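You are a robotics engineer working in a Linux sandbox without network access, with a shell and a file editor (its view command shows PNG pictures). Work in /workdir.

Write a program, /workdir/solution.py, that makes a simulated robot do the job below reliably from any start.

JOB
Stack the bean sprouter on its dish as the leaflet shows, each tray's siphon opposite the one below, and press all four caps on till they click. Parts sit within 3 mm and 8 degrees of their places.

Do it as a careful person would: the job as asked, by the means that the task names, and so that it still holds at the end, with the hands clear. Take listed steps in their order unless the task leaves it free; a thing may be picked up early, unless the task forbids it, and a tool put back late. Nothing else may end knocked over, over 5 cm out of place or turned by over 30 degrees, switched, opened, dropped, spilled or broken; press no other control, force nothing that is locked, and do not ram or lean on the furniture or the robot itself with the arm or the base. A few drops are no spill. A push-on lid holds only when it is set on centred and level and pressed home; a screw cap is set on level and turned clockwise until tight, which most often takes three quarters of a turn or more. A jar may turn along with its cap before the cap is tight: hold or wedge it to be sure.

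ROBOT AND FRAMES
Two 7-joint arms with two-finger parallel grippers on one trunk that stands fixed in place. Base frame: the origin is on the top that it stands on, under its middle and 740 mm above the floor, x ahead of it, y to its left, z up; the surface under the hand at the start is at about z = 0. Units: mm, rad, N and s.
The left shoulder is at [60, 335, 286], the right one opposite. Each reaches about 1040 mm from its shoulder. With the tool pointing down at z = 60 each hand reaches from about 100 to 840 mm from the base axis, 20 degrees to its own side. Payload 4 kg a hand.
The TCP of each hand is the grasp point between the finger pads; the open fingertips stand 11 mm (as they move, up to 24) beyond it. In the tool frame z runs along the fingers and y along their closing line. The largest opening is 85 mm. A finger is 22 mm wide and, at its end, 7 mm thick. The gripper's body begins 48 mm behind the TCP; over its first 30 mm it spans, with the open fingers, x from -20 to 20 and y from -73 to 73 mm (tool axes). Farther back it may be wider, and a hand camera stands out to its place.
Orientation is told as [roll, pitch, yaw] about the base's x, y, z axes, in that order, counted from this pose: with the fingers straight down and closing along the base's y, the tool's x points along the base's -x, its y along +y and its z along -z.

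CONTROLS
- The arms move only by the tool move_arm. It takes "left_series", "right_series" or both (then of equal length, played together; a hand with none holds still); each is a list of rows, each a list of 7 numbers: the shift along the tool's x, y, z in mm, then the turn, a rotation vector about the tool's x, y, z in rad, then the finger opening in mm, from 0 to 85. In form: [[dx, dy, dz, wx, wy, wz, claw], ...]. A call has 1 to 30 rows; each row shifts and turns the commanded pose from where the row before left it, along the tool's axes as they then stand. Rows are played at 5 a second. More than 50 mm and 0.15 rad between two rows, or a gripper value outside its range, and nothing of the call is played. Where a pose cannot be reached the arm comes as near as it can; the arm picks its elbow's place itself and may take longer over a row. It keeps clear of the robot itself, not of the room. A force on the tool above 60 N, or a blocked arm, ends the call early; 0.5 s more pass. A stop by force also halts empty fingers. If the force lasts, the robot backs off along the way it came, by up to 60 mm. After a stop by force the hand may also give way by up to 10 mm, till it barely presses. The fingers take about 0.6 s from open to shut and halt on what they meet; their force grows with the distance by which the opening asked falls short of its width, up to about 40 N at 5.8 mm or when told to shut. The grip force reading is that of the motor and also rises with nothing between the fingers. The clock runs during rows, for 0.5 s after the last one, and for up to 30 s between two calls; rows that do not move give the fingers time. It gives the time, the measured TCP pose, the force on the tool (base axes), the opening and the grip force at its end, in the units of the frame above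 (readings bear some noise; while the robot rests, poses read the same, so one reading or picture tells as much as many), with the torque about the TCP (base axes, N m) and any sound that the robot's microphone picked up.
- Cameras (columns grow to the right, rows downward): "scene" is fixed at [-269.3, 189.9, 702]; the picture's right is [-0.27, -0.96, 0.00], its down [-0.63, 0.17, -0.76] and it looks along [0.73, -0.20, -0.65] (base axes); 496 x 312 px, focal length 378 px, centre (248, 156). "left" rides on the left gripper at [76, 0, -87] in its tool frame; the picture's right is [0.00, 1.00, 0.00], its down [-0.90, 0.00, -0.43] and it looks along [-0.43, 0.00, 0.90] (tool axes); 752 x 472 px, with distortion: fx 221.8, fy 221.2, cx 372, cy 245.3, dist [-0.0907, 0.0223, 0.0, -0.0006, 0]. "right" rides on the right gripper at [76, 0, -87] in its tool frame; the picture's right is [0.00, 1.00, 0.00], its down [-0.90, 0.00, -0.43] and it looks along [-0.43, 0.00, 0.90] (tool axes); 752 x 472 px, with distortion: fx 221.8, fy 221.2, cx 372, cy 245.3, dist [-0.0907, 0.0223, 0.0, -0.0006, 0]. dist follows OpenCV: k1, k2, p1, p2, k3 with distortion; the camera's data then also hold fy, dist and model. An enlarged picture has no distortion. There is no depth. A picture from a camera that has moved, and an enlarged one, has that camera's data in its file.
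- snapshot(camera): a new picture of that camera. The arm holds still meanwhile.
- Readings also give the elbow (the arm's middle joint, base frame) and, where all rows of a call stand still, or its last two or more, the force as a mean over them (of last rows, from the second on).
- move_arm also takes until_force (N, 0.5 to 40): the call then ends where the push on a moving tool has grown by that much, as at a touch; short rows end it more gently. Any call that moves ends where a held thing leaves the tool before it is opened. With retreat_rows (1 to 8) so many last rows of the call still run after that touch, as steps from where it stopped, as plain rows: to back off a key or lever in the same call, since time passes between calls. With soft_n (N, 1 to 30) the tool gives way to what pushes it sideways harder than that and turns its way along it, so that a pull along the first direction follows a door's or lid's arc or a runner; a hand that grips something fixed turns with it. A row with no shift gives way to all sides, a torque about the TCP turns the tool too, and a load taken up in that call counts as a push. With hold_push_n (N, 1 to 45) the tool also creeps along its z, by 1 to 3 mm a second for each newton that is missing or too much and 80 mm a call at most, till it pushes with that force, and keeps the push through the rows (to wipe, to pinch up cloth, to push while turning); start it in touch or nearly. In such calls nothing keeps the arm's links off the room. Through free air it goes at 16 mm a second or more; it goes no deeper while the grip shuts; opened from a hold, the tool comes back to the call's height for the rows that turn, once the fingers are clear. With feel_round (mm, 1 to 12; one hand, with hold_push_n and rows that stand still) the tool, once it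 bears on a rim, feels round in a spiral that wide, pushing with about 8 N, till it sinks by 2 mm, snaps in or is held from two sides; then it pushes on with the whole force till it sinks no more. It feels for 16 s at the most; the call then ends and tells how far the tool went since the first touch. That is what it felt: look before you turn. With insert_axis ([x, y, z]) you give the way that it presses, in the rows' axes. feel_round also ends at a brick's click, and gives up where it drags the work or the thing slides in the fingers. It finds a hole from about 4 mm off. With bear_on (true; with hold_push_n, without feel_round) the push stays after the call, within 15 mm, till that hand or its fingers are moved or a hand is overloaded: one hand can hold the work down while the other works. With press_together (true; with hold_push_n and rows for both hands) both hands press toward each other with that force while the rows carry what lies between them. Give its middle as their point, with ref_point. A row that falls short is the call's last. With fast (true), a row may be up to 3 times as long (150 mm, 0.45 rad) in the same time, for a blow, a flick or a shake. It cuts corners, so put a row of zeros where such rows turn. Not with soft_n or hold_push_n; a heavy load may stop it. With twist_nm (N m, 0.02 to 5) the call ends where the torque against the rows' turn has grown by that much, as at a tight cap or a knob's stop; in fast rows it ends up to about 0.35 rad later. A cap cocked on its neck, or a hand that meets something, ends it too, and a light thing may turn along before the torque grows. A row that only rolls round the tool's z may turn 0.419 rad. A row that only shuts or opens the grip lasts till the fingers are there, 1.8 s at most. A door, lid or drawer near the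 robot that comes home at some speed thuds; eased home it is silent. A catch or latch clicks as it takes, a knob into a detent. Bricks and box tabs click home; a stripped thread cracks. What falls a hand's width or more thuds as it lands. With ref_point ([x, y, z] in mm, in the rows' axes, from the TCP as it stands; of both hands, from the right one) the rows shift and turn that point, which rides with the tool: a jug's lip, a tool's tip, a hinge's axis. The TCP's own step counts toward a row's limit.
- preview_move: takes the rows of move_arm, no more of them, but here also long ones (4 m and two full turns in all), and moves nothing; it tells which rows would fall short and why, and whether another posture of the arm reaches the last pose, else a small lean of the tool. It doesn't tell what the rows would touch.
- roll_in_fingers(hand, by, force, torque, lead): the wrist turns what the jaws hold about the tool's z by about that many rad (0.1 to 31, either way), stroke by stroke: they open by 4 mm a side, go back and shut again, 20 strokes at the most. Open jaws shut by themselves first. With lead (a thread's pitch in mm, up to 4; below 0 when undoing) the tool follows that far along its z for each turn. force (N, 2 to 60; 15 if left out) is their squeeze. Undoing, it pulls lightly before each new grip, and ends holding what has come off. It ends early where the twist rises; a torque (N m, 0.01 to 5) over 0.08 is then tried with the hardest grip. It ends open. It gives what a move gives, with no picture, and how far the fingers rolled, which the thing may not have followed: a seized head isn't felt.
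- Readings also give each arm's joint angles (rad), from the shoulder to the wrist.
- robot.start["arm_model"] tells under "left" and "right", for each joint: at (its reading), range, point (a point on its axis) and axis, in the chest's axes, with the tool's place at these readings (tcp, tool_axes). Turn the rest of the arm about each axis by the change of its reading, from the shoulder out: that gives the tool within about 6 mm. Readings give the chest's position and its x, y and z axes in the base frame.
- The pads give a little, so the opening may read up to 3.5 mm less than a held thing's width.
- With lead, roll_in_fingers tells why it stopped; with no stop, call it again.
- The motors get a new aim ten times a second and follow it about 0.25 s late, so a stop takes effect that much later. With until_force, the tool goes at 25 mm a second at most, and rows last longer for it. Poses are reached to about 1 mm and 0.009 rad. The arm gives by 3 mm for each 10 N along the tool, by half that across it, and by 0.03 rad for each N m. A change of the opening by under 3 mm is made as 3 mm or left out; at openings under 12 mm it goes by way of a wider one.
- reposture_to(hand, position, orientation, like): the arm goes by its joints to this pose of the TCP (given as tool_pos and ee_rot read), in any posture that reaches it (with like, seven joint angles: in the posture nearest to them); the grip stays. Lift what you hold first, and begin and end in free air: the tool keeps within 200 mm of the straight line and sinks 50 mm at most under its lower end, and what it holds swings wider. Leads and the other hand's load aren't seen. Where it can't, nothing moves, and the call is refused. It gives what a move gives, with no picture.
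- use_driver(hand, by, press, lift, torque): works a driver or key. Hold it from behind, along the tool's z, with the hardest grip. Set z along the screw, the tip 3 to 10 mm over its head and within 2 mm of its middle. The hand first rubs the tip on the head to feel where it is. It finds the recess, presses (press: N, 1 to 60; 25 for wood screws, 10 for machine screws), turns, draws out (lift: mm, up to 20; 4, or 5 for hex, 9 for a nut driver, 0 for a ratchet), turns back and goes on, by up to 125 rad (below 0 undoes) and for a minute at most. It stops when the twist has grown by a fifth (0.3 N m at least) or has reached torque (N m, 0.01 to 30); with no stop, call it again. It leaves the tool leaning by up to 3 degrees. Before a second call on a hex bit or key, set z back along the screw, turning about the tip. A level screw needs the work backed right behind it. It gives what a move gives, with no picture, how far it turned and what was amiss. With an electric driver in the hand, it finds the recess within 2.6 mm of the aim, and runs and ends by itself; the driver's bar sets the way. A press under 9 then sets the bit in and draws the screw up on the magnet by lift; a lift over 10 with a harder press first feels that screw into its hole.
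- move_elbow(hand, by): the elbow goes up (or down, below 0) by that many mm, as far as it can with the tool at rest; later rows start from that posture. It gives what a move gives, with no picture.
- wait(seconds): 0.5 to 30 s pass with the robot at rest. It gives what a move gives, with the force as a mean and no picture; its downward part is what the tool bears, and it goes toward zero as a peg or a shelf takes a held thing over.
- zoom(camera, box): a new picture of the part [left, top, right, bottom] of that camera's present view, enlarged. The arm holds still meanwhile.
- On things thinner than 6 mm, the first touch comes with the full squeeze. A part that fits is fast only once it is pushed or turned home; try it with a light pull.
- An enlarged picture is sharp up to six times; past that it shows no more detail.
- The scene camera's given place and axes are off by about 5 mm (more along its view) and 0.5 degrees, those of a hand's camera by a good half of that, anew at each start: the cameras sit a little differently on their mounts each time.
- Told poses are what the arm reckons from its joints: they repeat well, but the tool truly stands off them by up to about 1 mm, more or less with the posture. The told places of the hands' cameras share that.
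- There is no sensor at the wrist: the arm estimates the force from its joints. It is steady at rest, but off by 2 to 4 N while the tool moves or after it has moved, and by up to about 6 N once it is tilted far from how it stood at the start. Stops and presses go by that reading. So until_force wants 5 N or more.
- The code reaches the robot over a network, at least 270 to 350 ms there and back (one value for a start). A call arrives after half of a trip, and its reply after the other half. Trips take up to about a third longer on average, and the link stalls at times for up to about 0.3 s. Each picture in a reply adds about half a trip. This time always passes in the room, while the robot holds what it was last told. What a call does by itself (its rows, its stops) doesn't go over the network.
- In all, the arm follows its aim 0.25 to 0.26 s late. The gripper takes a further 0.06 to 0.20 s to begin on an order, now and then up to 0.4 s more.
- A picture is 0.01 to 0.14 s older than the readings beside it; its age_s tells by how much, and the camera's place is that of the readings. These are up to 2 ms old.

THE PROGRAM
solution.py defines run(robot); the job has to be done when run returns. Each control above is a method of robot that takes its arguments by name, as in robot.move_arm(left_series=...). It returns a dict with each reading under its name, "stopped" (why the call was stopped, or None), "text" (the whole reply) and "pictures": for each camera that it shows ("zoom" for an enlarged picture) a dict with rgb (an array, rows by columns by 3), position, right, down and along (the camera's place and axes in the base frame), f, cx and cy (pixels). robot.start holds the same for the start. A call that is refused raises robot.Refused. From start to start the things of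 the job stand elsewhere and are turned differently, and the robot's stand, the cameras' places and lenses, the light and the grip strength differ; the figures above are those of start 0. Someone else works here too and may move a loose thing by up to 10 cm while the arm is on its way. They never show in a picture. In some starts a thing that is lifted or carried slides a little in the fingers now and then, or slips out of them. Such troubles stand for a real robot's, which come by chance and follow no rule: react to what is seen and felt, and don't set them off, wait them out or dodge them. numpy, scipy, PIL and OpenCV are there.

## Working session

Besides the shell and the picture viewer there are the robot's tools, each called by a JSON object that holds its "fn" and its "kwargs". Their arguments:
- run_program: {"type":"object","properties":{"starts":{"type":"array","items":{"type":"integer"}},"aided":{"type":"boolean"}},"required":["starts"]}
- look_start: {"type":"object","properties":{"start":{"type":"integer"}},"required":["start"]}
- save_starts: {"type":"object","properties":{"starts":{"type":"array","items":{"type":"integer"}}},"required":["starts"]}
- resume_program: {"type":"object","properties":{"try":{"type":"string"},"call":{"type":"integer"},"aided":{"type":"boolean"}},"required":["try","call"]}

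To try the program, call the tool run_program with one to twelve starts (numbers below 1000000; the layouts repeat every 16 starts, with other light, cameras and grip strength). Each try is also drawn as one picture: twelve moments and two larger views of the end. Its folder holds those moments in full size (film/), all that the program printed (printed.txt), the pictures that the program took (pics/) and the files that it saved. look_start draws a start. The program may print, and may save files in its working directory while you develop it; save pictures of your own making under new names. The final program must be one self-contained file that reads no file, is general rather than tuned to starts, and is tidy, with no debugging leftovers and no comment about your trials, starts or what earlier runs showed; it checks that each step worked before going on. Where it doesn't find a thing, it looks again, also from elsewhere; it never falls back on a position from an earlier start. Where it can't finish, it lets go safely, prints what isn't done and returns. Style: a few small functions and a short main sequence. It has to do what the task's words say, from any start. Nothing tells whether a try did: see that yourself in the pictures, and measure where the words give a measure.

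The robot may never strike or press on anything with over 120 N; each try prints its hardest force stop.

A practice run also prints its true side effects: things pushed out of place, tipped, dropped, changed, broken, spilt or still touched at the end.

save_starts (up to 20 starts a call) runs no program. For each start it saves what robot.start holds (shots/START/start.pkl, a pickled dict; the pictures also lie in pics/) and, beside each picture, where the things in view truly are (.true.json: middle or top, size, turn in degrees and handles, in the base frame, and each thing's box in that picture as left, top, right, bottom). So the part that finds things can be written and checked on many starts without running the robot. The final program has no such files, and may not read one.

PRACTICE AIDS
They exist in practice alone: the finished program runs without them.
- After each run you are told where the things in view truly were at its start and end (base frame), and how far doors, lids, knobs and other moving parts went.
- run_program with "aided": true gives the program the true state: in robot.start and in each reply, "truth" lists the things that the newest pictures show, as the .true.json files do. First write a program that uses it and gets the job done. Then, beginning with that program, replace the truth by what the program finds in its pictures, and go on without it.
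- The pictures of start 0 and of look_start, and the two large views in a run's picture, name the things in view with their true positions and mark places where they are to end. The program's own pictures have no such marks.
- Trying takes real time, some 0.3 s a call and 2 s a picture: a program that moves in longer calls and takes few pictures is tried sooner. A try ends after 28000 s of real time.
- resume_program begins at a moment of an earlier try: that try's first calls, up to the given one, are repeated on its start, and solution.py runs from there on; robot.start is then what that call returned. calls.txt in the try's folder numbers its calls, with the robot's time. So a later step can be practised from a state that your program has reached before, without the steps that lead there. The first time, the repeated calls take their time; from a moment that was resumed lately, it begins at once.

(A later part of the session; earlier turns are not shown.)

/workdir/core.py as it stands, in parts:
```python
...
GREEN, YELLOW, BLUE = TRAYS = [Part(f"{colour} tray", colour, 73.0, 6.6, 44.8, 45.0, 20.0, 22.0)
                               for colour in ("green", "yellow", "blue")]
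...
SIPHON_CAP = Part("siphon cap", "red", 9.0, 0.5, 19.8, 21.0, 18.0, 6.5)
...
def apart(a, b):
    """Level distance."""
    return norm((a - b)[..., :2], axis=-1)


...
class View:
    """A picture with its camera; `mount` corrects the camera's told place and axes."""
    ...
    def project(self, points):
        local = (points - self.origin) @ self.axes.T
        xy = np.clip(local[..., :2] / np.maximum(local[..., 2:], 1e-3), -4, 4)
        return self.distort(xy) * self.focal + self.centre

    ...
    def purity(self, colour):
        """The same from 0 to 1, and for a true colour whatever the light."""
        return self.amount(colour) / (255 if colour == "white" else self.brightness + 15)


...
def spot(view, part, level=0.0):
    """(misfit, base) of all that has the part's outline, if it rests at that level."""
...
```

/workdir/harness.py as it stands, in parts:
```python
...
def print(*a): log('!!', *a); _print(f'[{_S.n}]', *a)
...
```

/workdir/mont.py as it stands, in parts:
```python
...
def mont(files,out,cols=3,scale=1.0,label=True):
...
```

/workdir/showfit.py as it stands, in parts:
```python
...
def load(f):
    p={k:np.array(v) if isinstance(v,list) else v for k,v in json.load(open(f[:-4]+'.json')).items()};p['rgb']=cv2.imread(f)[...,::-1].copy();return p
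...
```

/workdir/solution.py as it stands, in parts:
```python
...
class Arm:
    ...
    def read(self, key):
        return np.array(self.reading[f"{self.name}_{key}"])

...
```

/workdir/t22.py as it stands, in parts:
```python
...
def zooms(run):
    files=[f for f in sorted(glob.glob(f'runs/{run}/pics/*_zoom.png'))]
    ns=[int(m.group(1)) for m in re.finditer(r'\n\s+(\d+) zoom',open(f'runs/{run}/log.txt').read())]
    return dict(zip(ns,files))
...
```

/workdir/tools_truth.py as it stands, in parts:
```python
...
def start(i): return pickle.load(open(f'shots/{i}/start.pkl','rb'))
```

{"fn": "run_program", "kwargs": {"starts": [80,81,82,83,84,85,86,87]}}

```text
start 80: the program ran to its end; ended at 613 s after 300 calls; force stops 0; side effects: none; picture: runs/037_start80/film.png
truly, at the start (base frame, mm): drip dish middle [511.0, -67.0, 18.0], turned -102.0 degrees; sprouting tray middle [310.0, 173.0, 23.0], turned -155.0 degrees; sprouting tray middle [234.0, -140.0, 23.0], turned 18.0 degrees; sprouting tray middle [743.0, -140.0, 23.0], turned 155.0 degrees; sprouter lid middle [629.0, 161.0, 19.0], turned 144.0 degrees; siphon cap middle [142.0, 93.0, 11.0], turned 18.0 degrees; siphon cap middle [127.0, 10.0, 11.0], turned -93.0 degrees; siphon cap middle [931.0, -61.0, 11.0], turned 0.0 degrees; vent cap middle [907.0, -197.0, 9.0], turned -25.0 degrees; leaflet middle [478.0, -324.0, 133.0], turned 180.0 degrees
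truly, at the end (base frame, mm): drip dish middle [511.0, -67.0, 18.0], turned -102.0 degrees; sprouting tray middle [511.0, -68.0, 52.0], turned 165.0 degrees; sprouting tray middle [512.0, -66.0, 90.0], turned -15.0 degrees; sprouting tray middle [512.0, -66.0, 128.0], turned 165.0 degrees; sprouter lid middle [512.0, -66.0, 162.0], turned 99.0 degrees; vent cap middle [512.0, -66.0, 180.0], turned -5.0 degrees
Trouble: the fingers missed the yellow tray.
The sprouter is stacked and all four caps have clicked.

start 81: the program ran to its end; ended at 672 s after 329 calls; force stops 0; side effects: none; picture: runs/037_start81/film.png
truly, at the start (base frame, mm): drip dish middle [481.0, 45.0, 18.0], turned 166.0 degrees; sprouting tray middle [725.0, -84.0, 23.0], turned -69.0 degrees; sprouting tray middle [765.0, 224.0, 23.0], turned -87.0 degrees; sprouting tray middle [76.0, 155.0, 23.0], turned -76.0 degrees; sprouter lid middle [238.0, -131.0, 19.0], turned -6.0 degrees; siphon cap middle [873.0, -150.0, 11.0], turned -87.0 degrees; siphon cap middle [886.0, 76.0, 11.0], turned -83.0 degrees; siphon cap middle [320.0, 60.0, 11.0], turned 37.0 degrees; vent cap middle [84.0, -186.0, 9.0], turned 12.0 degrees; leaflet middle [414.0, 301.0, 133.0], turned 0.0 degrees
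truly, at the end (base frame, mm): drip dish middle [481.0, 45.0, 18.0], turned 166.0 degrees; sprouting tray middle [481.0, 46.0, 52.0], turned -30.0 degrees; sprouting tray middle [482.0, 44.0, 90.0], turned 150.0 degrees; sprouting tray middle [482.0, 45.0, 128.0], turned -29.0 degrees; sprouter lid middle [482.0, 45.0, 162.0], turned 39.0 degrees; vent cap middle [482.0, 45.0, 180.0], turned 57.0 degrees
Trouble: the fingers missed the siphon cap.
The sprouter is stacked and all four caps have clicked.

start 82: the program ran to its end; ended at 611 s after 286 calls; force stops 0; side effects: none; picture: runs/037_start82/film.png
truly, at the start (base frame, mm): drip dish middle [497.0, 65.0, 18.0], turned 72.0 degrees; sprouting tray middle [194.0, 88.0, 23.0], turned 89.0 degrees; sprouting tray middle [200.0, -150.0, 23.0], turned 4.0 degrees; sprouting tray middle [729.0, -128.0, 23.0], turned 170.0 degrees; sprouter lid middle [728.0, 187.0, 19.0], turned 148.0 degrees; siphon cap middle [404.0, -160.0, 11.0], turned 4.0 degrees; siphon cap middle [446.0, -148.0, 11.0], turned 80.0 degrees; siphon cap middle [771.0, 45.0, 11.0], turned -65.0 degrees; vent cap middle [854.0, -80.0, 9.0], turned 122.0 degrees; leaflet middle [478.0, -335.0, 133.0], turned -180.0 degrees
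truly, at the end (base frame, mm): drip dish middle [497.0, 65.0, 18.0], turned 72.0 degrees; sprouting tray middle [497.0, 65.0, 52.0], turned 60.0 degrees; sprouting tray middle [497.0, 64.0, 90.0], turned -119.0 degrees; sprouting tray middle [498.0, 65.0, 128.0], turned 60.0 degrees; sprouter lid middle [497.0, 66.0, 162.0], turned 133.0 degrees; vent cap middle [497.0, 66.0, 180.0], turned 143.0 degrees
The sprouter is stacked and all four caps have clicked.

start 83: the program ran to its end; ended at 615 s after 313 calls; force stops 0; side effects: none; picture: runs/037_start83/film.png
truly, at the start (base frame, mm): drip dish middle [204.0, 150.0, 18.0], turned -177.0 degrees; sprouting tray middle [187.0, -48.0, 23.0], turned -64.0 degrees; sprouting tray middle [417.0, -329.0, 23.0], turned -105.0 degrees; sprouting tray middle [500.0, 462.0, 23.0], turned 101.0 degrees; sprouter lid middle [257.0, 359.0, 19.0], turned -94.0 degrees; siphon cap middle [312.0, 40.0, 11.0], turned -92.0 degrees; siphon cap middle [236.0, -226.0, 11.0], turned -141.0 degrees; siphon cap middle [240.0, 539.0, 11.0], turned 171.0 degrees; vent cap middle [320.0, 516.0, 9.0], turned -170.0 degrees; leaflet middle [551.0, 88.0, 133.0], turned -80.0 degrees
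truly, at the end (base frame, mm): drip dish middle [204.0, 150.0, 18.0], turned -177.0 degrees; sprouting tray middle [204.0, 151.0, 52.0], turned -45.0 degrees; sprouting tray middle [204.0, 152.0, 90.0], turned 135.0 degrees; sprouting tray middle [203.0, 150.0, 128.0], turned -45.0 degrees; sprouter lid middle [204.0, 150.0, 162.0], turned 167.0 degrees; vent cap middle [204.0, 150.0, 180.0], turned 115.0 degrees
Trouble: the yellow tray slipped out of the fingers.
Trouble: the lid slipped out of the fingers.
The sprouter is stacked and all four caps have clicked.

start 84: the program ran to its end; ended at 611 s after 292 calls; force stops 0; side effects: none; picture: runs/037_start84/film.png
truly, at the start (base frame, mm): drip dish middle [349.0, 95.0, 18.0], turned -105.0 degrees; sprouting tray middle [260.0, -230.0, 23.0], turned -145.0 degrees; sprouting tray middle [578.0, -296.0, 23.0], turned 79.0 degrees; sprouting tray middle [532.0, 368.0, 23.0], turned -22.0 degrees; sprouter lid middle [320.0, 289.0, 19.0], turned -94.0 degrees; siphon cap middle [237.0, -375.0, 11.0], turned -39.0 degrees; siphon cap middle [413.0, -127.0, 11.0], turned -121.0 degrees; siphon cap middle [313.0, 508.0, 11.0], turned 117.0 degrees; vent cap middle [222.0, 406.0, 9.0], turned -169.0 degrees; leaflet middle [643.0, 31.0, 133.0], turned -94.0 degrees
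truly, at the end (base frame, mm): drip dish middle [349.0, 95.0, 18.0], turned -105.0 degrees; sprouting tray middle [350.0, 95.0, 52.0], turned -90.0 degrees; sprouting tray middle [350.0, 95.0, 90.0], turned 90.0 degrees; sprouting tray middle [349.0, 95.0, 128.0], turned -90.0 degrees; sprouter lid middle [350.0, 95.0, 162.0], turned -124.0 degrees; siphon cap middle [349.0, 50.0, 127.0], turned -14.0 degrees; vent cap middle [350.0, 95.0, 180.0], turned 174.0 degrees
Trouble: the fingers missed the siphon cap.
The sprouter is stacked and all four caps have clicked.

start 85: the program ran to its end; ended at 532 s after 264 calls; force stops 0; side effects: none; picture: runs/037_start85/film.png
truly, at the start (base frame, mm): drip dish middle [228.0, 90.0, 18.0], turned -85.0 degrees; sprouting tray middle [141.0, -153.0, 23.0], turned -142.0 degrees; sprouting tray middle [447.0, -198.0, 23.0], turned -90.0 degrees; sprouting tray middle [499.0, 402.0, 23.0], turned -89.0 degrees; sprouter lid middle [207.0, 279.0, 19.0], turned -86.0 degrees; siphon cap middle [217.0, -342.0, 11.0], turned 164.0 degrees; siphon cap middle [352.0, -408.0, 11.0], turned 80.0 degrees; siphon cap middle [438.0, 193.0, 11.0], turned 97.0 degrees; vent cap middle [252.0, 413.0, 9.0], turned 120.0 degrees; leaflet middle [679.0, 25.0, 133.0], turned -89.0 degrees
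truly, at the end (base frame, mm): drip dish middle [228.0, 90.0, 18.0], turned -85.0 degrees; sprouting tray middle [227.0, 89.0, 52.0], turned -150.0 degrees; sprouting tray middle [227.0, 90.0, 90.0], turned 30.0 degrees; sprouting tray middle [228.0, 89.0, 128.0], turned -148.0 degrees; sprouter lid middle [228.0, 90.0, 162.0], turned -101.0 degrees; siphon cap middle [189.0, 65.0, 127.0], turned 141.0 degrees; vent cap middle [228.0, 90.0, 180.0], turned 118.0 degrees
The sprouter is stacked and all four caps have clicked.

start 86: the program ran to its end; ended at 664 s after 304 calls; force stops 0; side effects: none; picture: runs/037_start86/film.png
truly, at the start (base frame, mm): drip dish middle [186.0, -87.0, 18.0], turned 62.0 degrees; sprouting tray middle [238.0, -295.0, 23.0], turned -85.0 degrees; sprouting tray middle [581.0, -454.0, 23.0], turned 79.0 degrees; sprouting tray middle [471.0, 271.0, 23.0], turned -49.0 degrees; sprouter lid middle [273.0, 159.0, 19.0], turned -93.0 degrees; siphon cap middle [303.0, -489.0, 11.0], turned 15.0 degrees; siphon cap middle [359.0, -171.0, 11.0], turned -123.0 degrees; siphon cap middle [106.0, 72.0, 11.0], turned 21.0 degrees; vent cap middle [288.0, 351.0, 9.0], turned -1.0 degrees; leaflet middle [576.0, -130.0, 133.0], turned -93.0 degrees
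truly, at the end (base frame, mm): drip dish middle [186.0, -87.0, 18.0], turned 62.0 degrees; sprouting tray middle [185.0, -88.0, 52.0], turned -104.0 degrees; sprouting tray middle [185.0, -87.0, 90.0], turned 74.0 degrees; sprouting tray middle [185.0, -87.0, 128.0], turned -105.0 degrees; sprouter lid middle [185.0, -87.0, 162.0], turned -63.0 degrees; vent cap middle [185.0, -87.0, 180.0], turned -30.0 degrees
The sprouter is stacked and all four caps have clicked.

start 87: the program ran to its end; ended at 1056 s after 458 calls; force stops 0; side effects: none; picture: runs/037_start87/film.png
truly, at the start (base frame, mm): drip dish middle [451.0, -57.0, 18.0], turned 93.0 degrees; sprouting tray middle [260.0, 237.0, 23.0], turned 64.0 degrees; sprouting tray middle [232.0, -87.0, 23.0], turned -162.0 degrees; sprouting tray middle [863.0, -217.0, 23.0], turned -162.0 degrees; sprouter lid middle [655.0, 147.0, 19.0], turned -174.0 degrees; siphon cap middle [-20.0, 107.0, 11.0], turned 161.0 degrees; siphon cap middle [102.0, 31.0, 11.0], turned -55.0 degrees; siphon cap middle [950.0, 74.0, 11.0], turned -122.0 degrees; vent cap middle [674.0, -32.0, 9.0], turned 113.0 degrees; leaflet middle [460.0, -323.0, 133.0], turned 178.0 degrees
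truly, at the end (base frame, mm): drip dish middle [451.0, -57.0, 18.0], turned 93.0 degrees; sprouting tray middle [451.0, -56.0, 52.0], turned 29.0 degrees; sprouting tray middle [452.0, -56.0, 90.0], turned -150.0 degrees; sprouting tray middle [452.0, -56.0, 128.0], turned 30.0 degrees; sprouter lid middle [451.0, -56.0, 162.0], turned 145.0 degrees; vent cap middle [451.0, -56.0, 180.0], turned 113.0 degrees
Trouble: the fingers missed the siphon cap.
Trouble: the siphon cap slipped out of the fingers.
Trouble: the siphon cap slipped out of the fingers.
Trouble: the siphon cap slipped out of the fingers.
The sprouter is stacked and all four caps have clicked.
```

```bash
cd /workdir && ls runs/037_start80; head -5 runs/037_start80/calls.txt | cut -c1-250; ls runs/037_start80/pics | head -8; cat mont.py; cat runs/037_start80/printed.txt
```

```text
calls.txt
film
film.png
pics
printed.txt
solution.py
1 1.7 s move_arm
2 3.7 s move_arm
3 4.0 s snapshot
4 4.5 s snapshot
5 8.9 s reposture_to
000_left.json
000_left.png
000_right.json
000_right.png
000_scene.json
000_scene.png
003_left.json
003_left.png
import sys,cv2,numpy as np
def mont(files,out,cols=3,scale=1.0,label=True):
    ims=[cv2.imread(f) if isinstance(f,str) else f for f in files]
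    ims=[cv2.resize(i,None,fx=scale,fy=scale,interpolation=cv2.INTER_AREA if scale<1 else cv2.INTER_CUBIC) for i in ims]
    H=max(i.shape[0] for i in ims);W=max(i.shape[1] for i in ims)
    rows=(len(ims)+cols-1)//cols
    M=np.zeros((rows*H,cols*W,3),np.uint8)
    for k,i in enumerate(ims):
        if label and isinstance(files[k],str): cv2.putText(i,files[k].split('/')[-1][:-4],(3,14),0,.45,(255,0,255),1)
        M[k//cols*H:k//cols*H+i.shape[0],k%cols*W:k%cols*W+i.shape[1]]=i
    cv2.imwrite(out,M)
if __name__=='__main__':
    mont(sys.argv[4:],sys.argv[1],int(sys.argv[2]),float(sys.argv[3]))
Trouble: the fingers missed the yellow tray.
The sprouter is stacked and all four caps have clicked.
```

```bash
cd /workdir && cat > /tmp/c.py <<'EOF'
import sys,re
from mont import mont
import glob
files=[]
for s in (80,81,84,87):
    d=f'runs/037_start{s}';L=[l.split() for l in open(d+'/calls.txt')]
    seq=''.join({'move_arm':'m','snapshot':'s','zoom':'z','reposture_to':'r'}.get(l[3],'?') for l in L)
    # a miss: zoom, three moves to the grip, three to withdraw, then a look round
    for m in re.finditer(r'zmmmmmmr+s',seq):
        z=m.start()+1;nxt=[k+1 for k in range(m.end()-1,len(seq)) if seq[k]=='s'][0]
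        print(s,'last look',z-1,'next look',nxt,seq[m.start():m.start()+30])
        files+=glob.glob(f'{d}/pics/{z-1:03d}_*.png')+glob.glob(f'{d}/pics/{nxt:03d}_*.png')
print(files)
mont(files,'/tmp/a.png',2,0.7)
EOF
PYTHONPATH=.:$PYTHONPATH python3 /tmp/c.py
```

```text
80 last look 86 next look 96 zmmmmmmrrsrrsrrsrrsrrrszmmmmrr
81 last look 214 next look 225 zmmmmmmrrrsrrsrrsrrsrszmmmmrmm
84 last look 64 next look 73 zmmmmmmrsrrsrszmmmmrrrszzmmmmm
87 last look 61 next look 72 zmmmmmmrrrsrrsrrsrrsrrszmmmmrr
[]Traceback (most recent call last):
  File "/tmp/c.py", line 14, in <module>
    mont(files,'/tmp/a.png',2,0.7)
    ~~~~^^^^^^^^^^^^^^^^^^^^^^^^^^
  File "/workdir/mont.py", line 5, in mont
    H=max(i.shape[0] for i in ims);W=max(i.shape[1] for i in ims)
ValueError: max() iterable argument is empty
```

```bash
cd /workdir && ls runs/037_start80/pics | tr '\n' ' '; ls runs/037_start80/film
```

```text
000_left.json 000_left.png 000_right.json 000_right.png 000_scene.json 000_scene.png 003_left.json 003_left.png 004_right.json 004_right.png 007_right.json 007_right.png 010_right.json 010_right.png 013_left.json 013_left.png 016_left.json 016_left.png 021_left.json 021_left.png 022_zoom.json 022_zoom.png 025_zoom.json 025_zoom.png 028_zoom.json 028_zoom.png 030_zoom.json 030_zoom.png 033_zoom.json 033_zoom.png 040_right.json 040_right.png 041_zoom.json 041_zoom.png 044_zoom.json 044_zoom.png 047_zoom.json 047_zoom.png 050_zoom.json 050_zoom.png 052_zoom.json 052_zoom.png 055_right.json 055_right.png 056_zoom.json 056_zoom.png 065_right.json 065_right.png 066_zoom.json 066_zoom.png 068_zoom.json 068_zoom.png 076_right.json 076_right.png 077_zoom.json 077_zoom.png 080_right.json 080_right.png 081_zoom.json 081_zoom.png 089_right.json 089_right.png 090_zoom.json 090_zoom.png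 091_zoom.json 091_zoom.png 110_left.json 110_left.png 111_zoom.json 111_zoom.png 121_left.json 121_left.png 125_right.json 125_right.png 128_left.json 128_left.png 133_right.json 133_right.png 138_left.json 138_left.png 139_zoom.json 139_zoom.png 147_left.json 147_left.png 148_zoom.json 148_zoom.png 150_zoom.json 150_zoom.png 157_left.json 157_left.png 158_zoom.json 158_zoom.png 163_right.json 163_right.png 165_zoom.json 165_zoom.png 174_right.json 174_right.png 175_zoom.json 175_zoom.png 176_zoom.json 176_zoom.png 195_right.json 195_right.png 196_zoom.json 196_zoom.png 212_right.json 212_right.png 213_zoom.json 213_zoom.png 220_right.json 220_right.png 221_zoom.json 221_zoom.png 223_zoom.json 223_zoom.png 229_right.json 229_right.png 230_zoom.json 230_zoom.png 233_right.json 233_right.png 234_zoom.json 234_zoom.png 249_right.json 249_right.png 250_zoom.json 250_zoom.png 259_right.json 259_right.png 260_zoom.json 260_zoom.png 261_zoom.json 261_zoom.png 280_left.json 280_left.png 281_zoom.json 281_zoom.png 288_left.json 288_left.png 289_zoom.json 289_zoom.png 291_zoom.json 291_zoom.png 297_left.json 297_left.png 298_zoom.json 298_zoom.png 304_right.json 304_right.png 305_zoom.json 305_zoom.png 320_right.json 320_right.png 321_zoom.json 321_zoom.png 328_right.json 328_right.png 329_zoom.json 329_zoom.png 330_zoom.json 330_zoom.png 00_0s.png
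01_26s.png
02_50s.png
03_92s.png
04_124s.png
05_155s.png
06_198s.png
07_248s.png
08_307s.png
09_407s.png
10_503s.png
11_613s.png
```

```bash
cd /workdir && cat > /tmp/c.py <<'EOF'
import sys,re
from mont import mont
import glob
files=[]
for s in (80,81,84,87):
    d=f'runs/037_start{s}';L=[l.split() for l in open(d+'/calls.txt')]
    seq=''.join({'move_arm':'m','snapshot':'s','zoom':'z','reposture_to':'r'}.get(l[3],'?') for l in L)
    P=sorted(glob.glob(d+'/pics/*.png'))[3:];idx=[k for k,c in enumerate(seq) if c in 'sz'];pic=dict(zip(idx,P))
    for m in re.finditer(r'zmmmmmmr+s',seq):
        z=m.start();nz=seq.index('z',m.end())
        files+=[pic[z-1],pic[m.end()-1],pic[nz-1]]
print(files)
mont(files,'/tmp/a.png',3,0.6)
EOF
PYTHONPATH=.:$PYTHONPATH python3 /tmp/c.py
```

```text
['runs/037_start80/pics/110_left.png', 'runs/037_start80/pics/121_left.png', 'runs/037_start80/pics/138_left.png', 'runs/037_start81/pics/253_right.png', 'runs/037_start81/pics/265_left.png', 'runs/037_start81/pics/277_right.png', 'runs/037_start84/pics/086_left.png', 'runs/037_start84/pics/096_left.png', 'runs/037_start84/pics/102_right.png', 'runs/037_start87/pics/081_right.png', 'runs/037_start87/pics/094_left.png', 'runs/037_start87/pics/109_right.png']
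```

View /tmp/a.png

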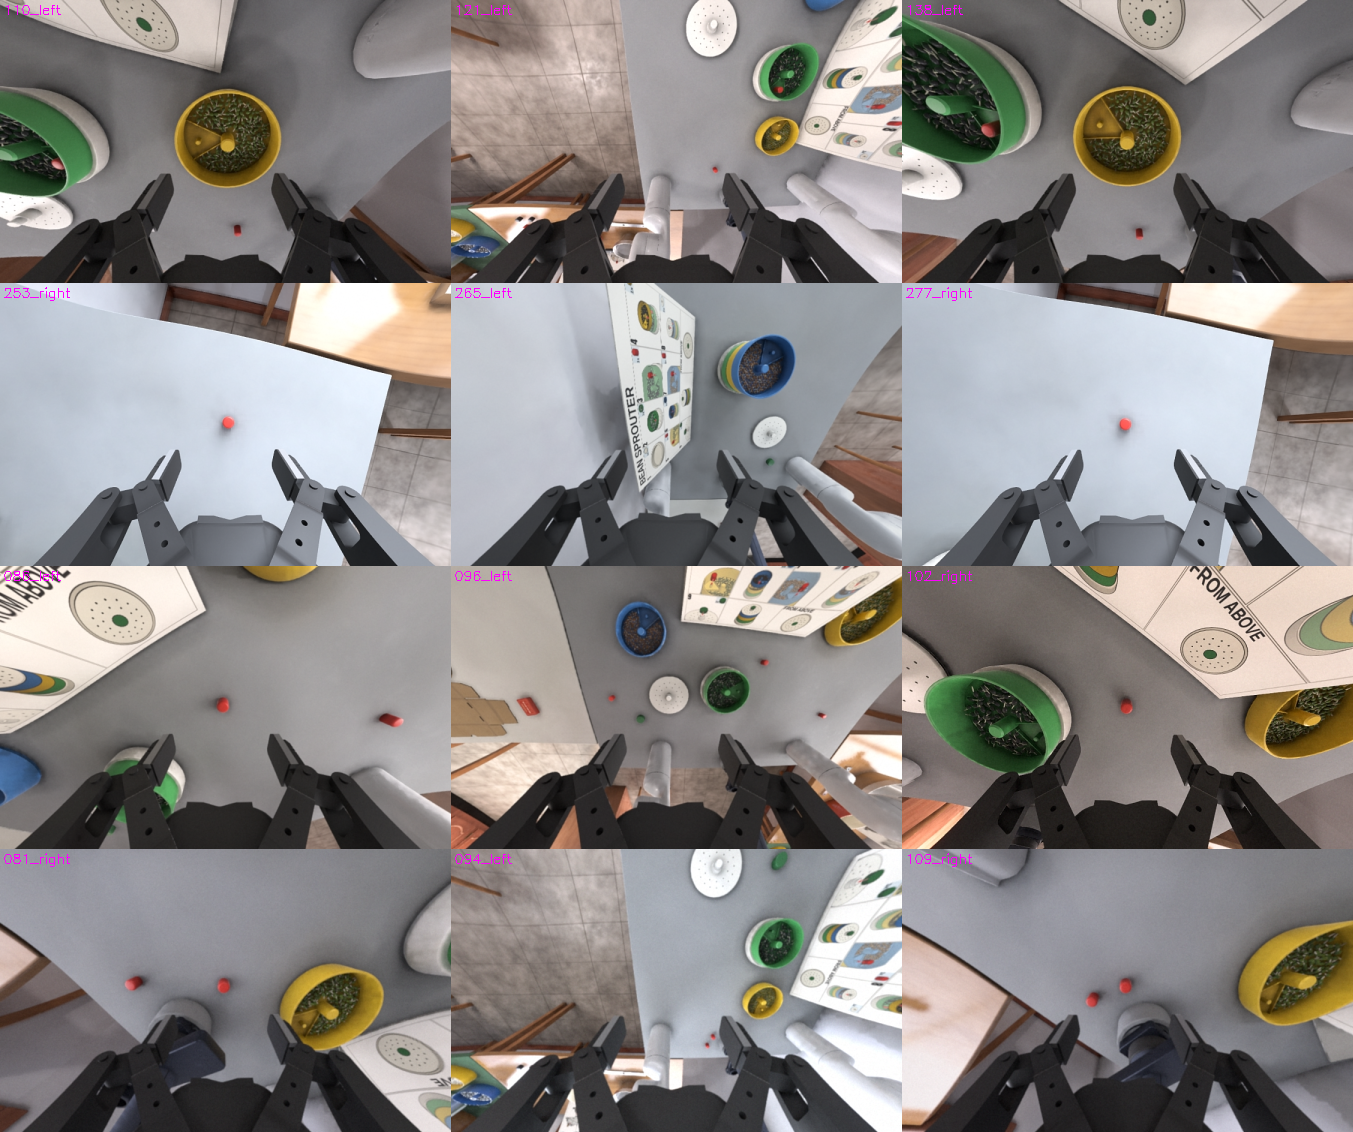

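```bash
cd /workdir && cat > /tmp/c.py <<'EOF'
import json,numpy as np
from core import *
def view(f):
    j=json.load(open(f[:-4]+'.json'));j['rgb']=cv2.imread(f)[...,::-1].copy()
    j={k:(np.array(v) if isinstance(v,list) else v) for k,v in j.items()};return View(j)
for s,a,b,p in ((80,'110_left','138_left',YELLOW),(81,'253_right','277_right',SIPHON_CAP),(84,'086_left','102_right',SIPHON_CAP),(87,'081_right','109_right',SIPHON_CAP)):
    print(s,[[f[:2].round().tolist() for _,f in spot(view(f'runs/037_start{s}/pics/{x}.png'),p)] for x in (a,b)])
EOF
PYTHONPATH=.:$PYTHONPATH python3 /tmp/c.py; cmp solution.py keep/final_v8.py
```

```text
80 [[[234.0, -138.0]], [[302.0, -119.0]]]
81 [[[876.0, -151.0]], [[828.0, -187.0]]]
84 [[[415.0, -126.0], [238.0, -375.0]], [[445.0, -46.0]]]
87 [[[102.0, 34.0], [-17.0, 108.0]], [[37.0, 89.0], [-17.0, 109.0], [-656.0, -6.0]]]
```

{"fn": "run_program", "kwargs": {"starts": [88,89,90,91,92,93,94,95]}}

```text
start 88: the program ran to its end; ended at 529 s after 263 calls; force stops 0; side effects: none; picture: runs/038_start88/film.png
truly, at the start (base frame, mm): drip dish middle [416.0, 67.0, 18.0], turned -171.0 degrees; sprouting tray middle [357.0, -208.0, 23.0], turned -70.0 degrees; sprouting tray middle [566.0, -293.0, 23.0], turned -88.0 degrees; sprouting tray middle [566.0, 404.0, 23.0], turned 78.0 degrees; sprouter lid middle [298.0, 274.0, 19.0], turned -83.0 degrees; siphon cap middle [458.0, -335.0, 11.0], turned -14.0 degrees; siphon cap middle [356.0, -435.0, 11.0], turned 112.0 degrees; siphon cap middle [505.0, 208.0, 11.0], turned 170.0 degrees; vent cap middle [442.0, 528.0, 9.0], turned -36.0 degrees; leaflet middle [674.0, 28.0, 133.0], turned -90.0 degrees
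truly, at the end (base frame, mm): drip dish middle [416.0, 67.0, 18.0], turned -171.0 degrees; sprouting tray middle [416.0, 67.0, 52.0], turned -30.0 degrees; sprouting tray middle [416.0, 66.0, 90.0], turned 149.0 degrees; sprouting tray middle [415.0, 67.0, 128.0], turned -31.0 degrees; sprouter lid middle [416.0, 68.0, 162.0], turned -113.0 degrees; vent cap middle [416.0, 68.0, 180.0], turned -96.0 degrees
Trouble: the green tray slipped out of the fingers.
The sprouter is stacked and all four caps have clicked.

start 89: the program ran to its end; ended at 483 s after 245 calls; force stops 0; side effects: none; picture: runs/038_start89/film.png
truly, at the start (base frame, mm): drip dish middle [450.0, 52.0, 18.0], turned -120.0 degrees; sprouting tray middle [126.0, -176.0, 23.0], turned -111.0 degrees; sprouting tray middle [473.0, -247.0, 23.0], turned 107.0 degrees; sprouting tray middle [490.0, 293.0, 23.0], turned -115.0 degrees; sprouter lid middle [213.0, 189.0, 19.0], turned -130.0 degrees; siphon cap middle [377.0, -368.0, 11.0], turned 24.0 degrees; siphon cap middle [607.0, -376.0, 11.0], turned 39.0 degrees; siphon cap middle [474.0, 527.0, 11.0], turned -148.0 degrees; vent cap middle [515.0, 447.0, 9.0], turned 112.0 degrees; leaflet middle [674.0, 28.0, 133.0], turned -90.0 degrees
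truly, at the end (base frame, mm): drip dish middle [450.0, 52.0, 18.0], turned -120.0 degrees; sprouting tray middle [451.0, 53.0, 52.0], turned -60.0 degrees; sprouting tray middle [451.0, 54.0, 90.0], turned 119.0 degrees; sprouting tray middle [451.0, 53.0, 128.0], turned -60.0 degrees; sprouter lid middle [450.0, 53.0, 162.0], turned -175.0 degrees; vent cap middle [450.0, 53.0, 180.0], turned 68.0 degrees
The sprouter is stacked and all four caps have clicked.

start 90: the program ran to its end; ended at 591 s after 285 calls; force stops 0; side effects: none; picture: runs/038_start90/film.png
truly, at the start (base frame, mm): drip dish middle [453.0, 6.0, 18.0], turned 0.0 degrees; sprouting tray middle [649.0, -106.0, 23.0], turned -86.0 degrees; sprouting tray middle [676.0, 115.0, 23.0], turned 79.0 degrees; sprouting tray middle [257.0, 140.0, 23.0], turned -25.0 degrees; sprouter lid middle [145.0, -101.0, 19.0], turned 13.0 degrees; siphon cap middle [759.0, -62.0, 11.0], turned -177.0 degrees; siphon cap middle [884.0, 194.0, 11.0], turned -141.0 degrees; siphon cap middle [286.0, -69.0, 11.0], turned 119.0 degrees; leaflet middle [527.0, 332.0, 133.0], turned 0.0 degrees
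truly, at the end (base frame, mm): drip dish middle [453.0, 6.0, 18.0], turned 0.0 degrees; sprouting tray middle [454.0, 7.0, 52.0], turned -44.0 degrees; sprouting tray middle [454.0, 7.0, 90.0], turned 134.0 degrees; sprouting tray middle [453.0, 7.0, 128.0], turned -44.0 degrees; sprouter lid middle [454.0, 7.0, 162.0], turned 73.0 degrees; vent cap middle [454.0, 7.0, 180.0], turned 11.0 degrees
Trouble: the yellow tray slipped out of the fingers.
The sprouter is stacked and all four caps have clicked.

start 91: the program ran to its end; ended at 625 s after 289 calls; force stops 0; side effects: none; picture: runs/038_start91/film.png
truly, at the start (base frame, mm): drip dish middle [217.0, 103.0, 18.0], turned 113.0 degrees; sprouting tray middle [254.0, -285.0, 23.0], turned 154.0 degrees; sprouting tray middle [447.0, 37.0, 23.0], turned 18.0 degrees; sprouting tray middle [278.0, 338.0, 23.0], turned -82.0 degrees; sprouter lid middle [406.0, 539.0, 19.0], turned 1.0 degrees; siphon cap middle [527.0, -287.0, 11.0], turned -63.0 degrees; siphon cap middle [266.0, -106.0, 11.0], turned 1.0 degrees; siphon cap middle [496.0, 373.0, 11.0], turned -162.0 degrees; vent cap middle [271.0, 550.0, 9.0], turned 83.0 degrees; leaflet middle [682.0, 125.0, 133.0], turned -90.0 degrees
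truly, at the end (base frame, mm): drip dish middle [217.0, 103.0, 18.0], turned 113.0 degrees; sprouting tray middle [218.0, 103.0, 52.0], turned -161.0 degrees; sprouting tray middle [216.0, 103.0, 90.0], turned 19.0 degrees; sprouting tray middle [218.0, 102.0, 128.0], turned -161.0 degrees; sprouter lid middle [217.0, 102.0, 162.0], turned -121.0 degrees; vent cap middle [217.0, 102.0, 180.0], turned -7.0 degrees
Trouble: the lid slipped out of the fingers.
The sprouter is stacked and all four caps have clicked.

start 92: the program ran to its end; ended at 617 s after 290 calls; force stops 0; side effects: none; picture: runs/038_start92/film.png
truly, at the start (base frame, mm): drip dish middle [484.0, -98.0, 18.0], turned 3.0 degrees; sprouting tray middle [977.0, -59.0, 23.0], turned 85.0 degrees; sprouting tray middle [712.0, -52.0, 23.0], turned 95.0 degrees; sprouting tray middle [257.0, 140.0, 23.0], turned -25.0 degrees; sprouter lid middle [251.0, -44.0, 19.0], turned 4.0 degrees; siphon cap middle [1000.0, 156.0, 11.0], turned 12.0 degrees; siphon cap middle [547.0, 147.0, 11.0], turned -11.0 degrees; siphon cap middle [121.0, 79.0, 11.0], turned 99.0 degrees; vent cap middle [186.0, -162.0, 9.0], turned -122.0 degrees; leaflet middle [573.0, 310.0, 133.0], turned 6.0 degrees
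truly, at the end (base frame, mm): drip dish middle [484.0, -98.0, 18.0], turned 3.0 degrees; sprouting tray middle [484.0, -97.0, 52.0], turned 105.0 degrees; sprouting tray middle [484.0, -98.0, 90.0], turned -75.0 degrees; sprouting tray middle [485.0, -97.0, 128.0], turned 108.0 degrees; sprouter lid middle [485.0, -97.0, 162.0], turned 48.0 degrees; vent cap middle [485.0, -97.0, 180.0], turned -92.0 degrees
The sprouter is stacked and all four caps have clicked.

start 93: the program ran to its end; ended at 712 s after 325 calls; force stops 0; side effects: none; picture: runs/038_start93/film.png
truly, at the start (base frame, mm): drip dish middle [211.0, 33.0, 18.0], turned -116.0 degrees; sprouting tray middle [249.0, -206.0, 23.0], turned 9.0 degrees; sprouting tray middle [579.0, -349.0, 23.0], turned -18.0 degrees; sprouting tray middle [471.0, 95.0, 23.0], turned -165.0 degrees; sprouter lid middle [324.0, 322.0, 19.0], turned 110.0 degrees; siphon cap middle [429.0, -144.0, 11.0], turned 63.0 degrees; siphon cap middle [207.0, -318.0, 11.0], turned 172.0 degrees; siphon cap middle [352.0, 128.0, 11.0], turned -19.0 degrees; leaflet middle [676.0, 3.0, 133.0], turned -90.0 degrees
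truly, at the end (base frame, mm): drip dish middle [211.0, 33.0, 18.0], turned -116.0 degrees; sprouting tray middle [210.0, 33.0, 52.0], turned 30.0 degrees; sprouting tray middle [211.0, 34.0, 90.0], turned -151.0 degrees; sprouting tray middle [210.0, 34.0, 128.0], turned 30.0 degrees; sprouter lid middle [210.0, 34.0, 162.0], turned 125.0 degrees; siphon cap middle [249.0, 56.0, 127.0], turned -82.0 degrees; vent cap middle [210.0, 34.0, 180.0], turned 167.0 degrees
Trouble: the green tray slipped out of the fingers.
Trouble: the siphon cap is not to be seen where it was.
The sprouter is stacked and all four caps have clicked.

start 94: the program ran to its end; ended at 534 s after 269 calls; force stops 0; side effects: none; picture: runs/038_start94/film.png
truly, at the start (base frame, mm): drip dish middle [447.0, 87.0, 18.0], turned -174.0 degrees; sprouting tray middle [542.0, -161.0, 23.0], turned 166.0 degrees; sprouting tray middle [701.0, 71.0, 23.0], turned -175.0 degrees; sprouting tray middle [245.0, 69.0, 23.0], turned -83.0 degrees; sprouter lid middle [302.0, -219.0, 19.0], turned 37.0 degrees; siphon cap middle [864.0, -107.0, 11.0], turned 50.0 degrees; siphon cap middle [863.0, 148.0, 11.0], turned -26.0 degrees; siphon cap middle [86.0, 5.0, 11.0], turned -68.0 degrees; vent cap middle [106.0, -61.0, 9.0], turned 67.0 degrees; leaflet middle [536.0, 323.0, 133.0], turned -2.0 degrees
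truly, at the end (base frame, mm): drip dish middle [447.0, 87.0, 18.0], turned -174.0 degrees; sprouting tray middle [447.0, 87.0, 52.0], turned -150.0 degrees; sprouting tray middle [449.0, 87.0, 90.0], turned 29.0 degrees; sprouting tray middle [449.0, 87.0, 128.0], turned -151.0 degrees; sprouter lid middle [448.0, 87.0, 162.0], turned 82.0 degrees; vent cap middle [448.0, 87.0, 180.0], turned 111.0 degrees
The sprouter is stacked and all four caps have clicked.

start 95: the program ran to its end; ended at 671 s after 310 calls; force stops 0; side effects: none; picture: runs/038_start95/film.png
truly, at the start (base frame, mm): drip dish middle [505.0, 1.0, 18.0], turned -175.0 degrees; sprouting tray middle [729.0, -99.0, 23.0], turned -62.0 degrees; sprouting tray middle [915.0, 228.0, 23.0], turned 96.0 degrees; sprouting tray middle [210.0, 88.0, 23.0], turned 11.0 degrees; sprouter lid middle [293.0, -172.0, 19.0], turned -105.0 degrees; siphon cap middle [905.0, 11.0, 11.0], turned 97.0 degrees; siphon cap middle [608.0, 130.0, 11.0], turned 104.0 degrees; siphon cap middle [120.0, -33.0, 11.0], turned -115.0 degrees; vent cap middle [89.0, -124.0, 9.0], turned 157.0 degrees; leaflet middle [570.0, 287.0, 133.0], turned -1.0 degrees
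truly, at the end (base frame, mm): drip dish middle [506.0, 1.0, 18.0], turned -175.0 degrees; sprouting tray middle [507.0, 1.0, 52.0], turned -30.0 degrees; sprouting tray middle [507.0, 1.0, 90.0], turned 150.0 degrees; sprouting tray middle [506.0, 2.0, 128.0], turned -29.0 degrees; sprouter lid middle [506.0, 1.0, 162.0], turned -60.0 degrees; vent cap middle [506.0, 1.0, 180.0], turned -158.0 degrees
The sprouter is stacked and all four caps have clicked.
```

```bash
cd /workdir && cat > /tmp/c.py <<'EOF'
import json,glob,numpy as np
from core import *
from mont import mont
dish={80:(511,-67),81:(481,45),82:(497,65),83:(204,150),84:(349,95),85:(228,90),86:(186,-87),87:(451,-57),88:(416,67),89:(450,52),90:(453,6),91:(217,103),92:(484,-98),93:(211,33),94:(447,87),95:(506,1)}
def view(f):
    j=json.load(open(f[:-4]+'.json'));j['rgb']=cv2.imread(f)[...,::-1].copy()
    return View({k:(np.array(v) if isinstance(v,list) else v) for k,v in j.items()})
tiles=[];ends=[]
for s,xy in dish.items():
    d=glob.glob(f'runs/03[78]_start{s}')[0];last={}
    for f in sorted(glob.glob(d+'/pics/*_zoom.png')):
        v=view(f)
        for part,z in zip(TRAYS,(29,67,105)):
            c=np.array([*xy,z+22.]);px=v.project(c)
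            if norm(px-v.size/2)<0.12*v.size[0] and (v.purity(part.colour)>.25).mean()>.15 and (v.purity('red')>.4).sum()>150 and apart(v.origin,c)>120: last[part]=f
    for part in TRAYS:
        im=cv2.resize(cv2.imread(last[part]),(212,170)) if part in last else np.zeros((170,212,3),np.uint8)
        cv2.putText(im,str(s),(3,14),0,.5,(255,0,255),1);tiles.append(im)
    e=cv2.resize(cv2.imread(sorted(glob.glob(d+'/film/*.png'))[-1]),(320,200));cv2.putText(e,str(s),(3,14),0,.5,(255,0,255),1);ends.append(e)
mont(tiles,'/tmp/a.png',6,1.0);mont(ends,'/tmp/b.png',4,1.0)
EOF
PYTHONPATH=.:$PYTHONPATH python3 /tmp/c.py; cmp solution.py keep/final_v8.py && cmp solution.py runs/038_start95/solution.py && echo same; grep -n "#" solution.py | grep -v -- "-----"; cat runs/03[78]_start*/printed.txt | sort | uniq -c
```

```text
same
26:# A part's outline is a cylinder of `radius` from `low` to `high` above its foot; `top` is its
27:# whole height. The fingers close on `width`, with their tips `tips` above its foot.
38:SKIRT = 6.9            # how deep a tray or the lid nests in the part below
39:TRAY_FLOOR = 10.7      # where a siphon cap's foot ends up, above the tray's foot
40:SIPHON_OUT = 45.0      # the siphon's distance from the tray's axis
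41:SIPHON_TOP = 24.0      # the height of the edge of its head
42:LID_SHOULDER = 28.0    # where the vent cap's foot ends up, above the lid's foot
44:# The leaflet leans back from its front edge; its coloured drawings, as (across, height).
395:FINGERS = 24.3         # how far the nearly shut fingertips stand beyond the TCP
397:HOVER = 85.0           # how far back from a grasp the hand stands to look
398:LIFT = 70.0            # how far a part is lifted before it is carried
399:TOUCH = 8.0            # N
401:# Balls that cover the hand: x, y, z in the tool frame, and radius. The fingers' are by the pads.
548:# The robot's own stands, as upright cylinders (x, y, radius, top), and its camera pole as balls.
560:        self.astray = self.in_tray      # a cap in a tight place, to be got out however it lies
829:# Where a hand goes to look over the table: x, y to its own side, z, and the camera's side.
833:# From where a hand looks at the dish to gauge its camera: the dish in the tool frame, and the roll.
941:LEANS = np.radians([0, 20, -20, 90, -90, 179])      # a cap that is let go at 20 degrees rocks upright
988:    if item.part is SIPHON_CAP:     # the fingers have room to open only along the tray's wall
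1120:        arm.room.loose.append(Item(DISH, pose[:3, 3] * [1, 1, 0]))      # an obstacle till the next survey
1223:    # The push leans towards the shoulder, or the arm would creep outwards and drag the tray along.
     16 The sprouter is stacked and all four caps have clicked.
      3 Trouble: the fingers missed the siphon cap.
      1 Trouble: the fingers missed the yellow tray.
      2 Trouble: the green tray slipped out of the fingers.
      2 Trouble: the lid slipped out of the fingers.
      1 Trouble: the siphon cap is not to be seen where it was.
      3 Trouble: the siphon cap slipped out of the fingers.
      2 Trouble: the yellow tray slipped out of the fingers.
```

View /tmp/a.png

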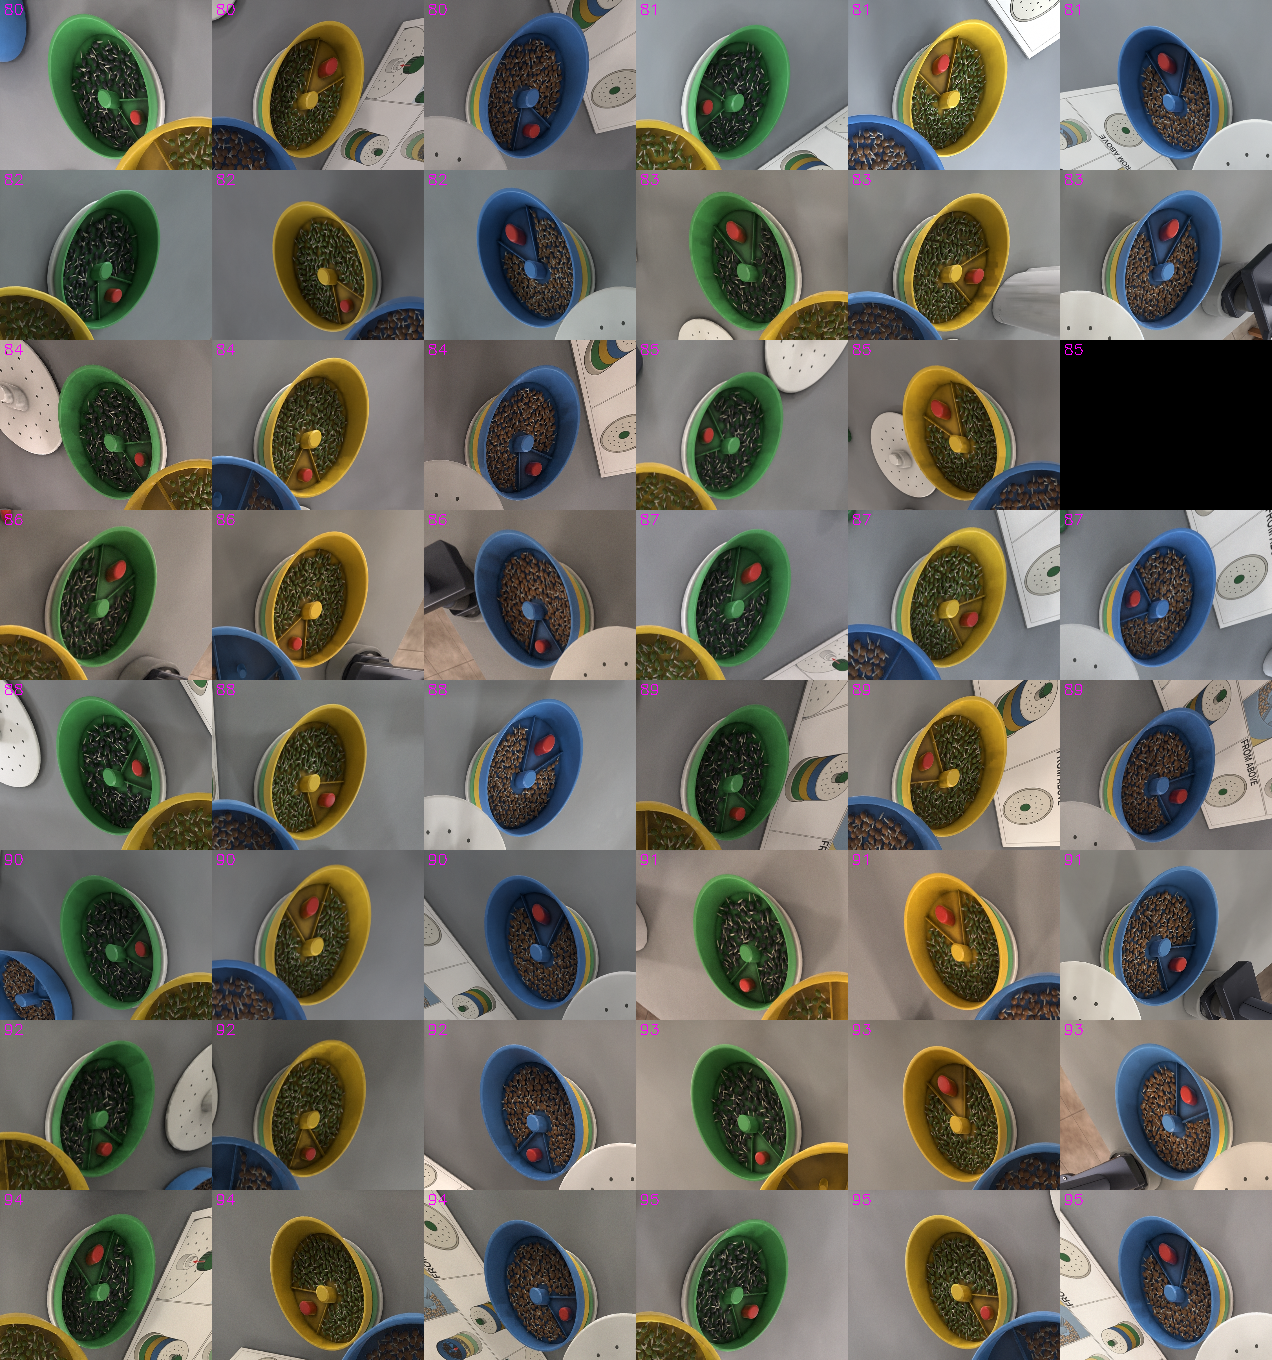

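View /tmp/b.png

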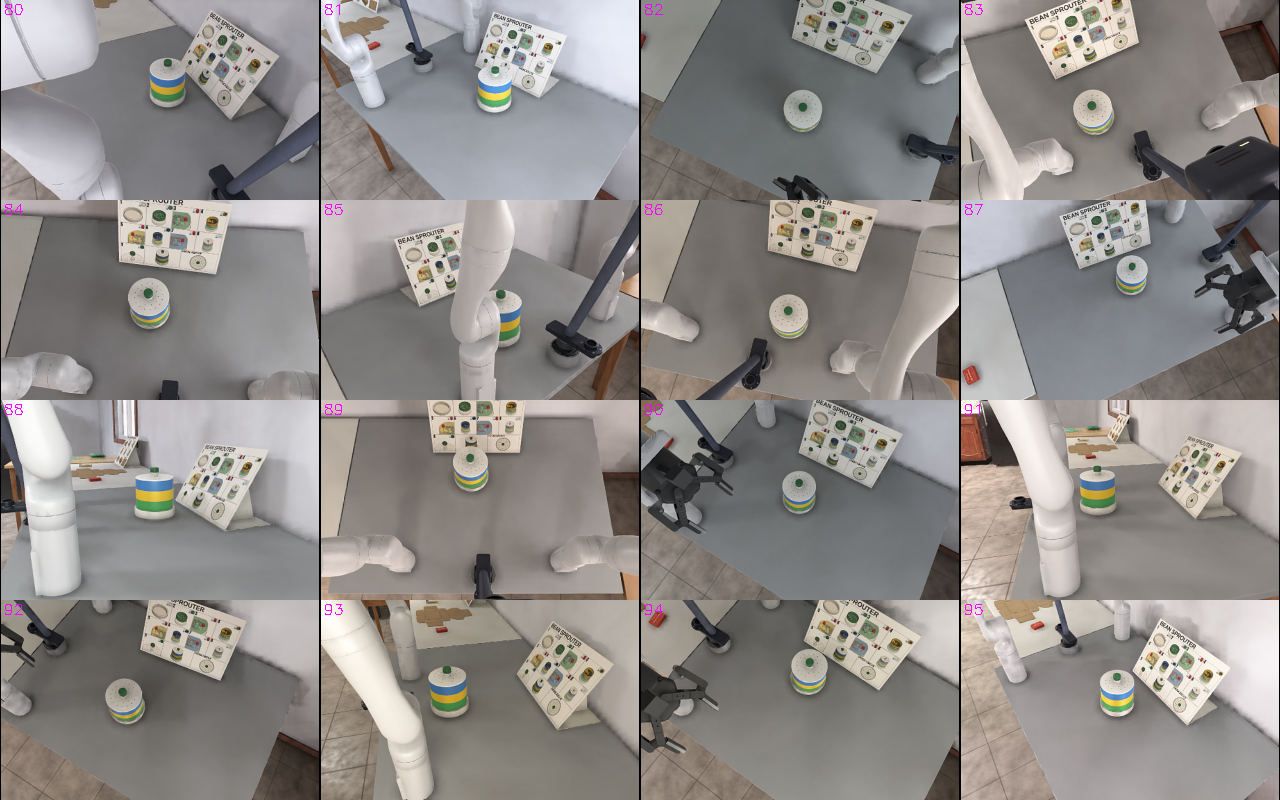

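```bash
cd /workdir && for s in $(seq 32 79); do d=$(ls -d runs/*_start$s | head -1); grep -q "stacked and all" $d/printed.txt || { echo "== $d"; cat $d/printed.txt | cut -c1-200; }; done; cat runs/036_start*/printed.txt | grep -c "stacked and all"; python3 -c "import ast;ast.parse(open('solution.py').read());print('ok')"
```

```text
== runs/029_start40
[165] Trouble: the blue tray does not sit right.
[235] Trouble: the siphon cap slipped out of the fingers.
[329] Trouble: the siphon cap could not be brought near.
[416] Trouble: the siphon cap could not be brought near.
[503] Trouble: the siphon cap could not be brought near.
[595] Trouble: the siphon cap could not be brought near.
[683] Trouble: the siphon cap could not be brought near.
[683] Giving up: the siphon cap could not be put on. Not put on: siphon cap, lid, vent cap.
== runs/029_start44
[90] Trouble: the siphon cap sits badly in the fingers.
[120] Trouble: no hand can get at the siphon cap.
[136] Trouble: no hand can get at the siphon cap.
[158] Trouble: no hand can get at the siphon cap.
[174] Trouble: no hand can get at the siphon cap.
[190] Trouble: no hand can get at the siphon cap.
[190] Giving up: the siphon cap could not be put on. Not put on: siphon cap, yellow tray, siphon cap, blue tray, siphon cap, lid, vent cap.
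== runs/035_start64
[43] Trouble: the fingers met something on the way to the green tray.
[87] Trouble: the siphon cap slipped out of the fingers.
[242] Trouble: the siphon cap slipped out of the fingers.
[274] Trouble: the siphon cap slipped out of the fingers.
[304] Trouble: no hand can get at the siphon cap.
[332] Trouble: no hand can get at the siphon cap.
[360] Trouble: no hand can get at the siphon cap.
[388] Trouble: no hand can get at the siphon cap.
[416] Trouble: no hand can get at the siphon cap.
[444] Trouble: no hand can get at the siphon cap.
[444] Giving up: the siphon cap could not be put on. Not put on: siphon cap, lid, vent cap.
8
ok
```

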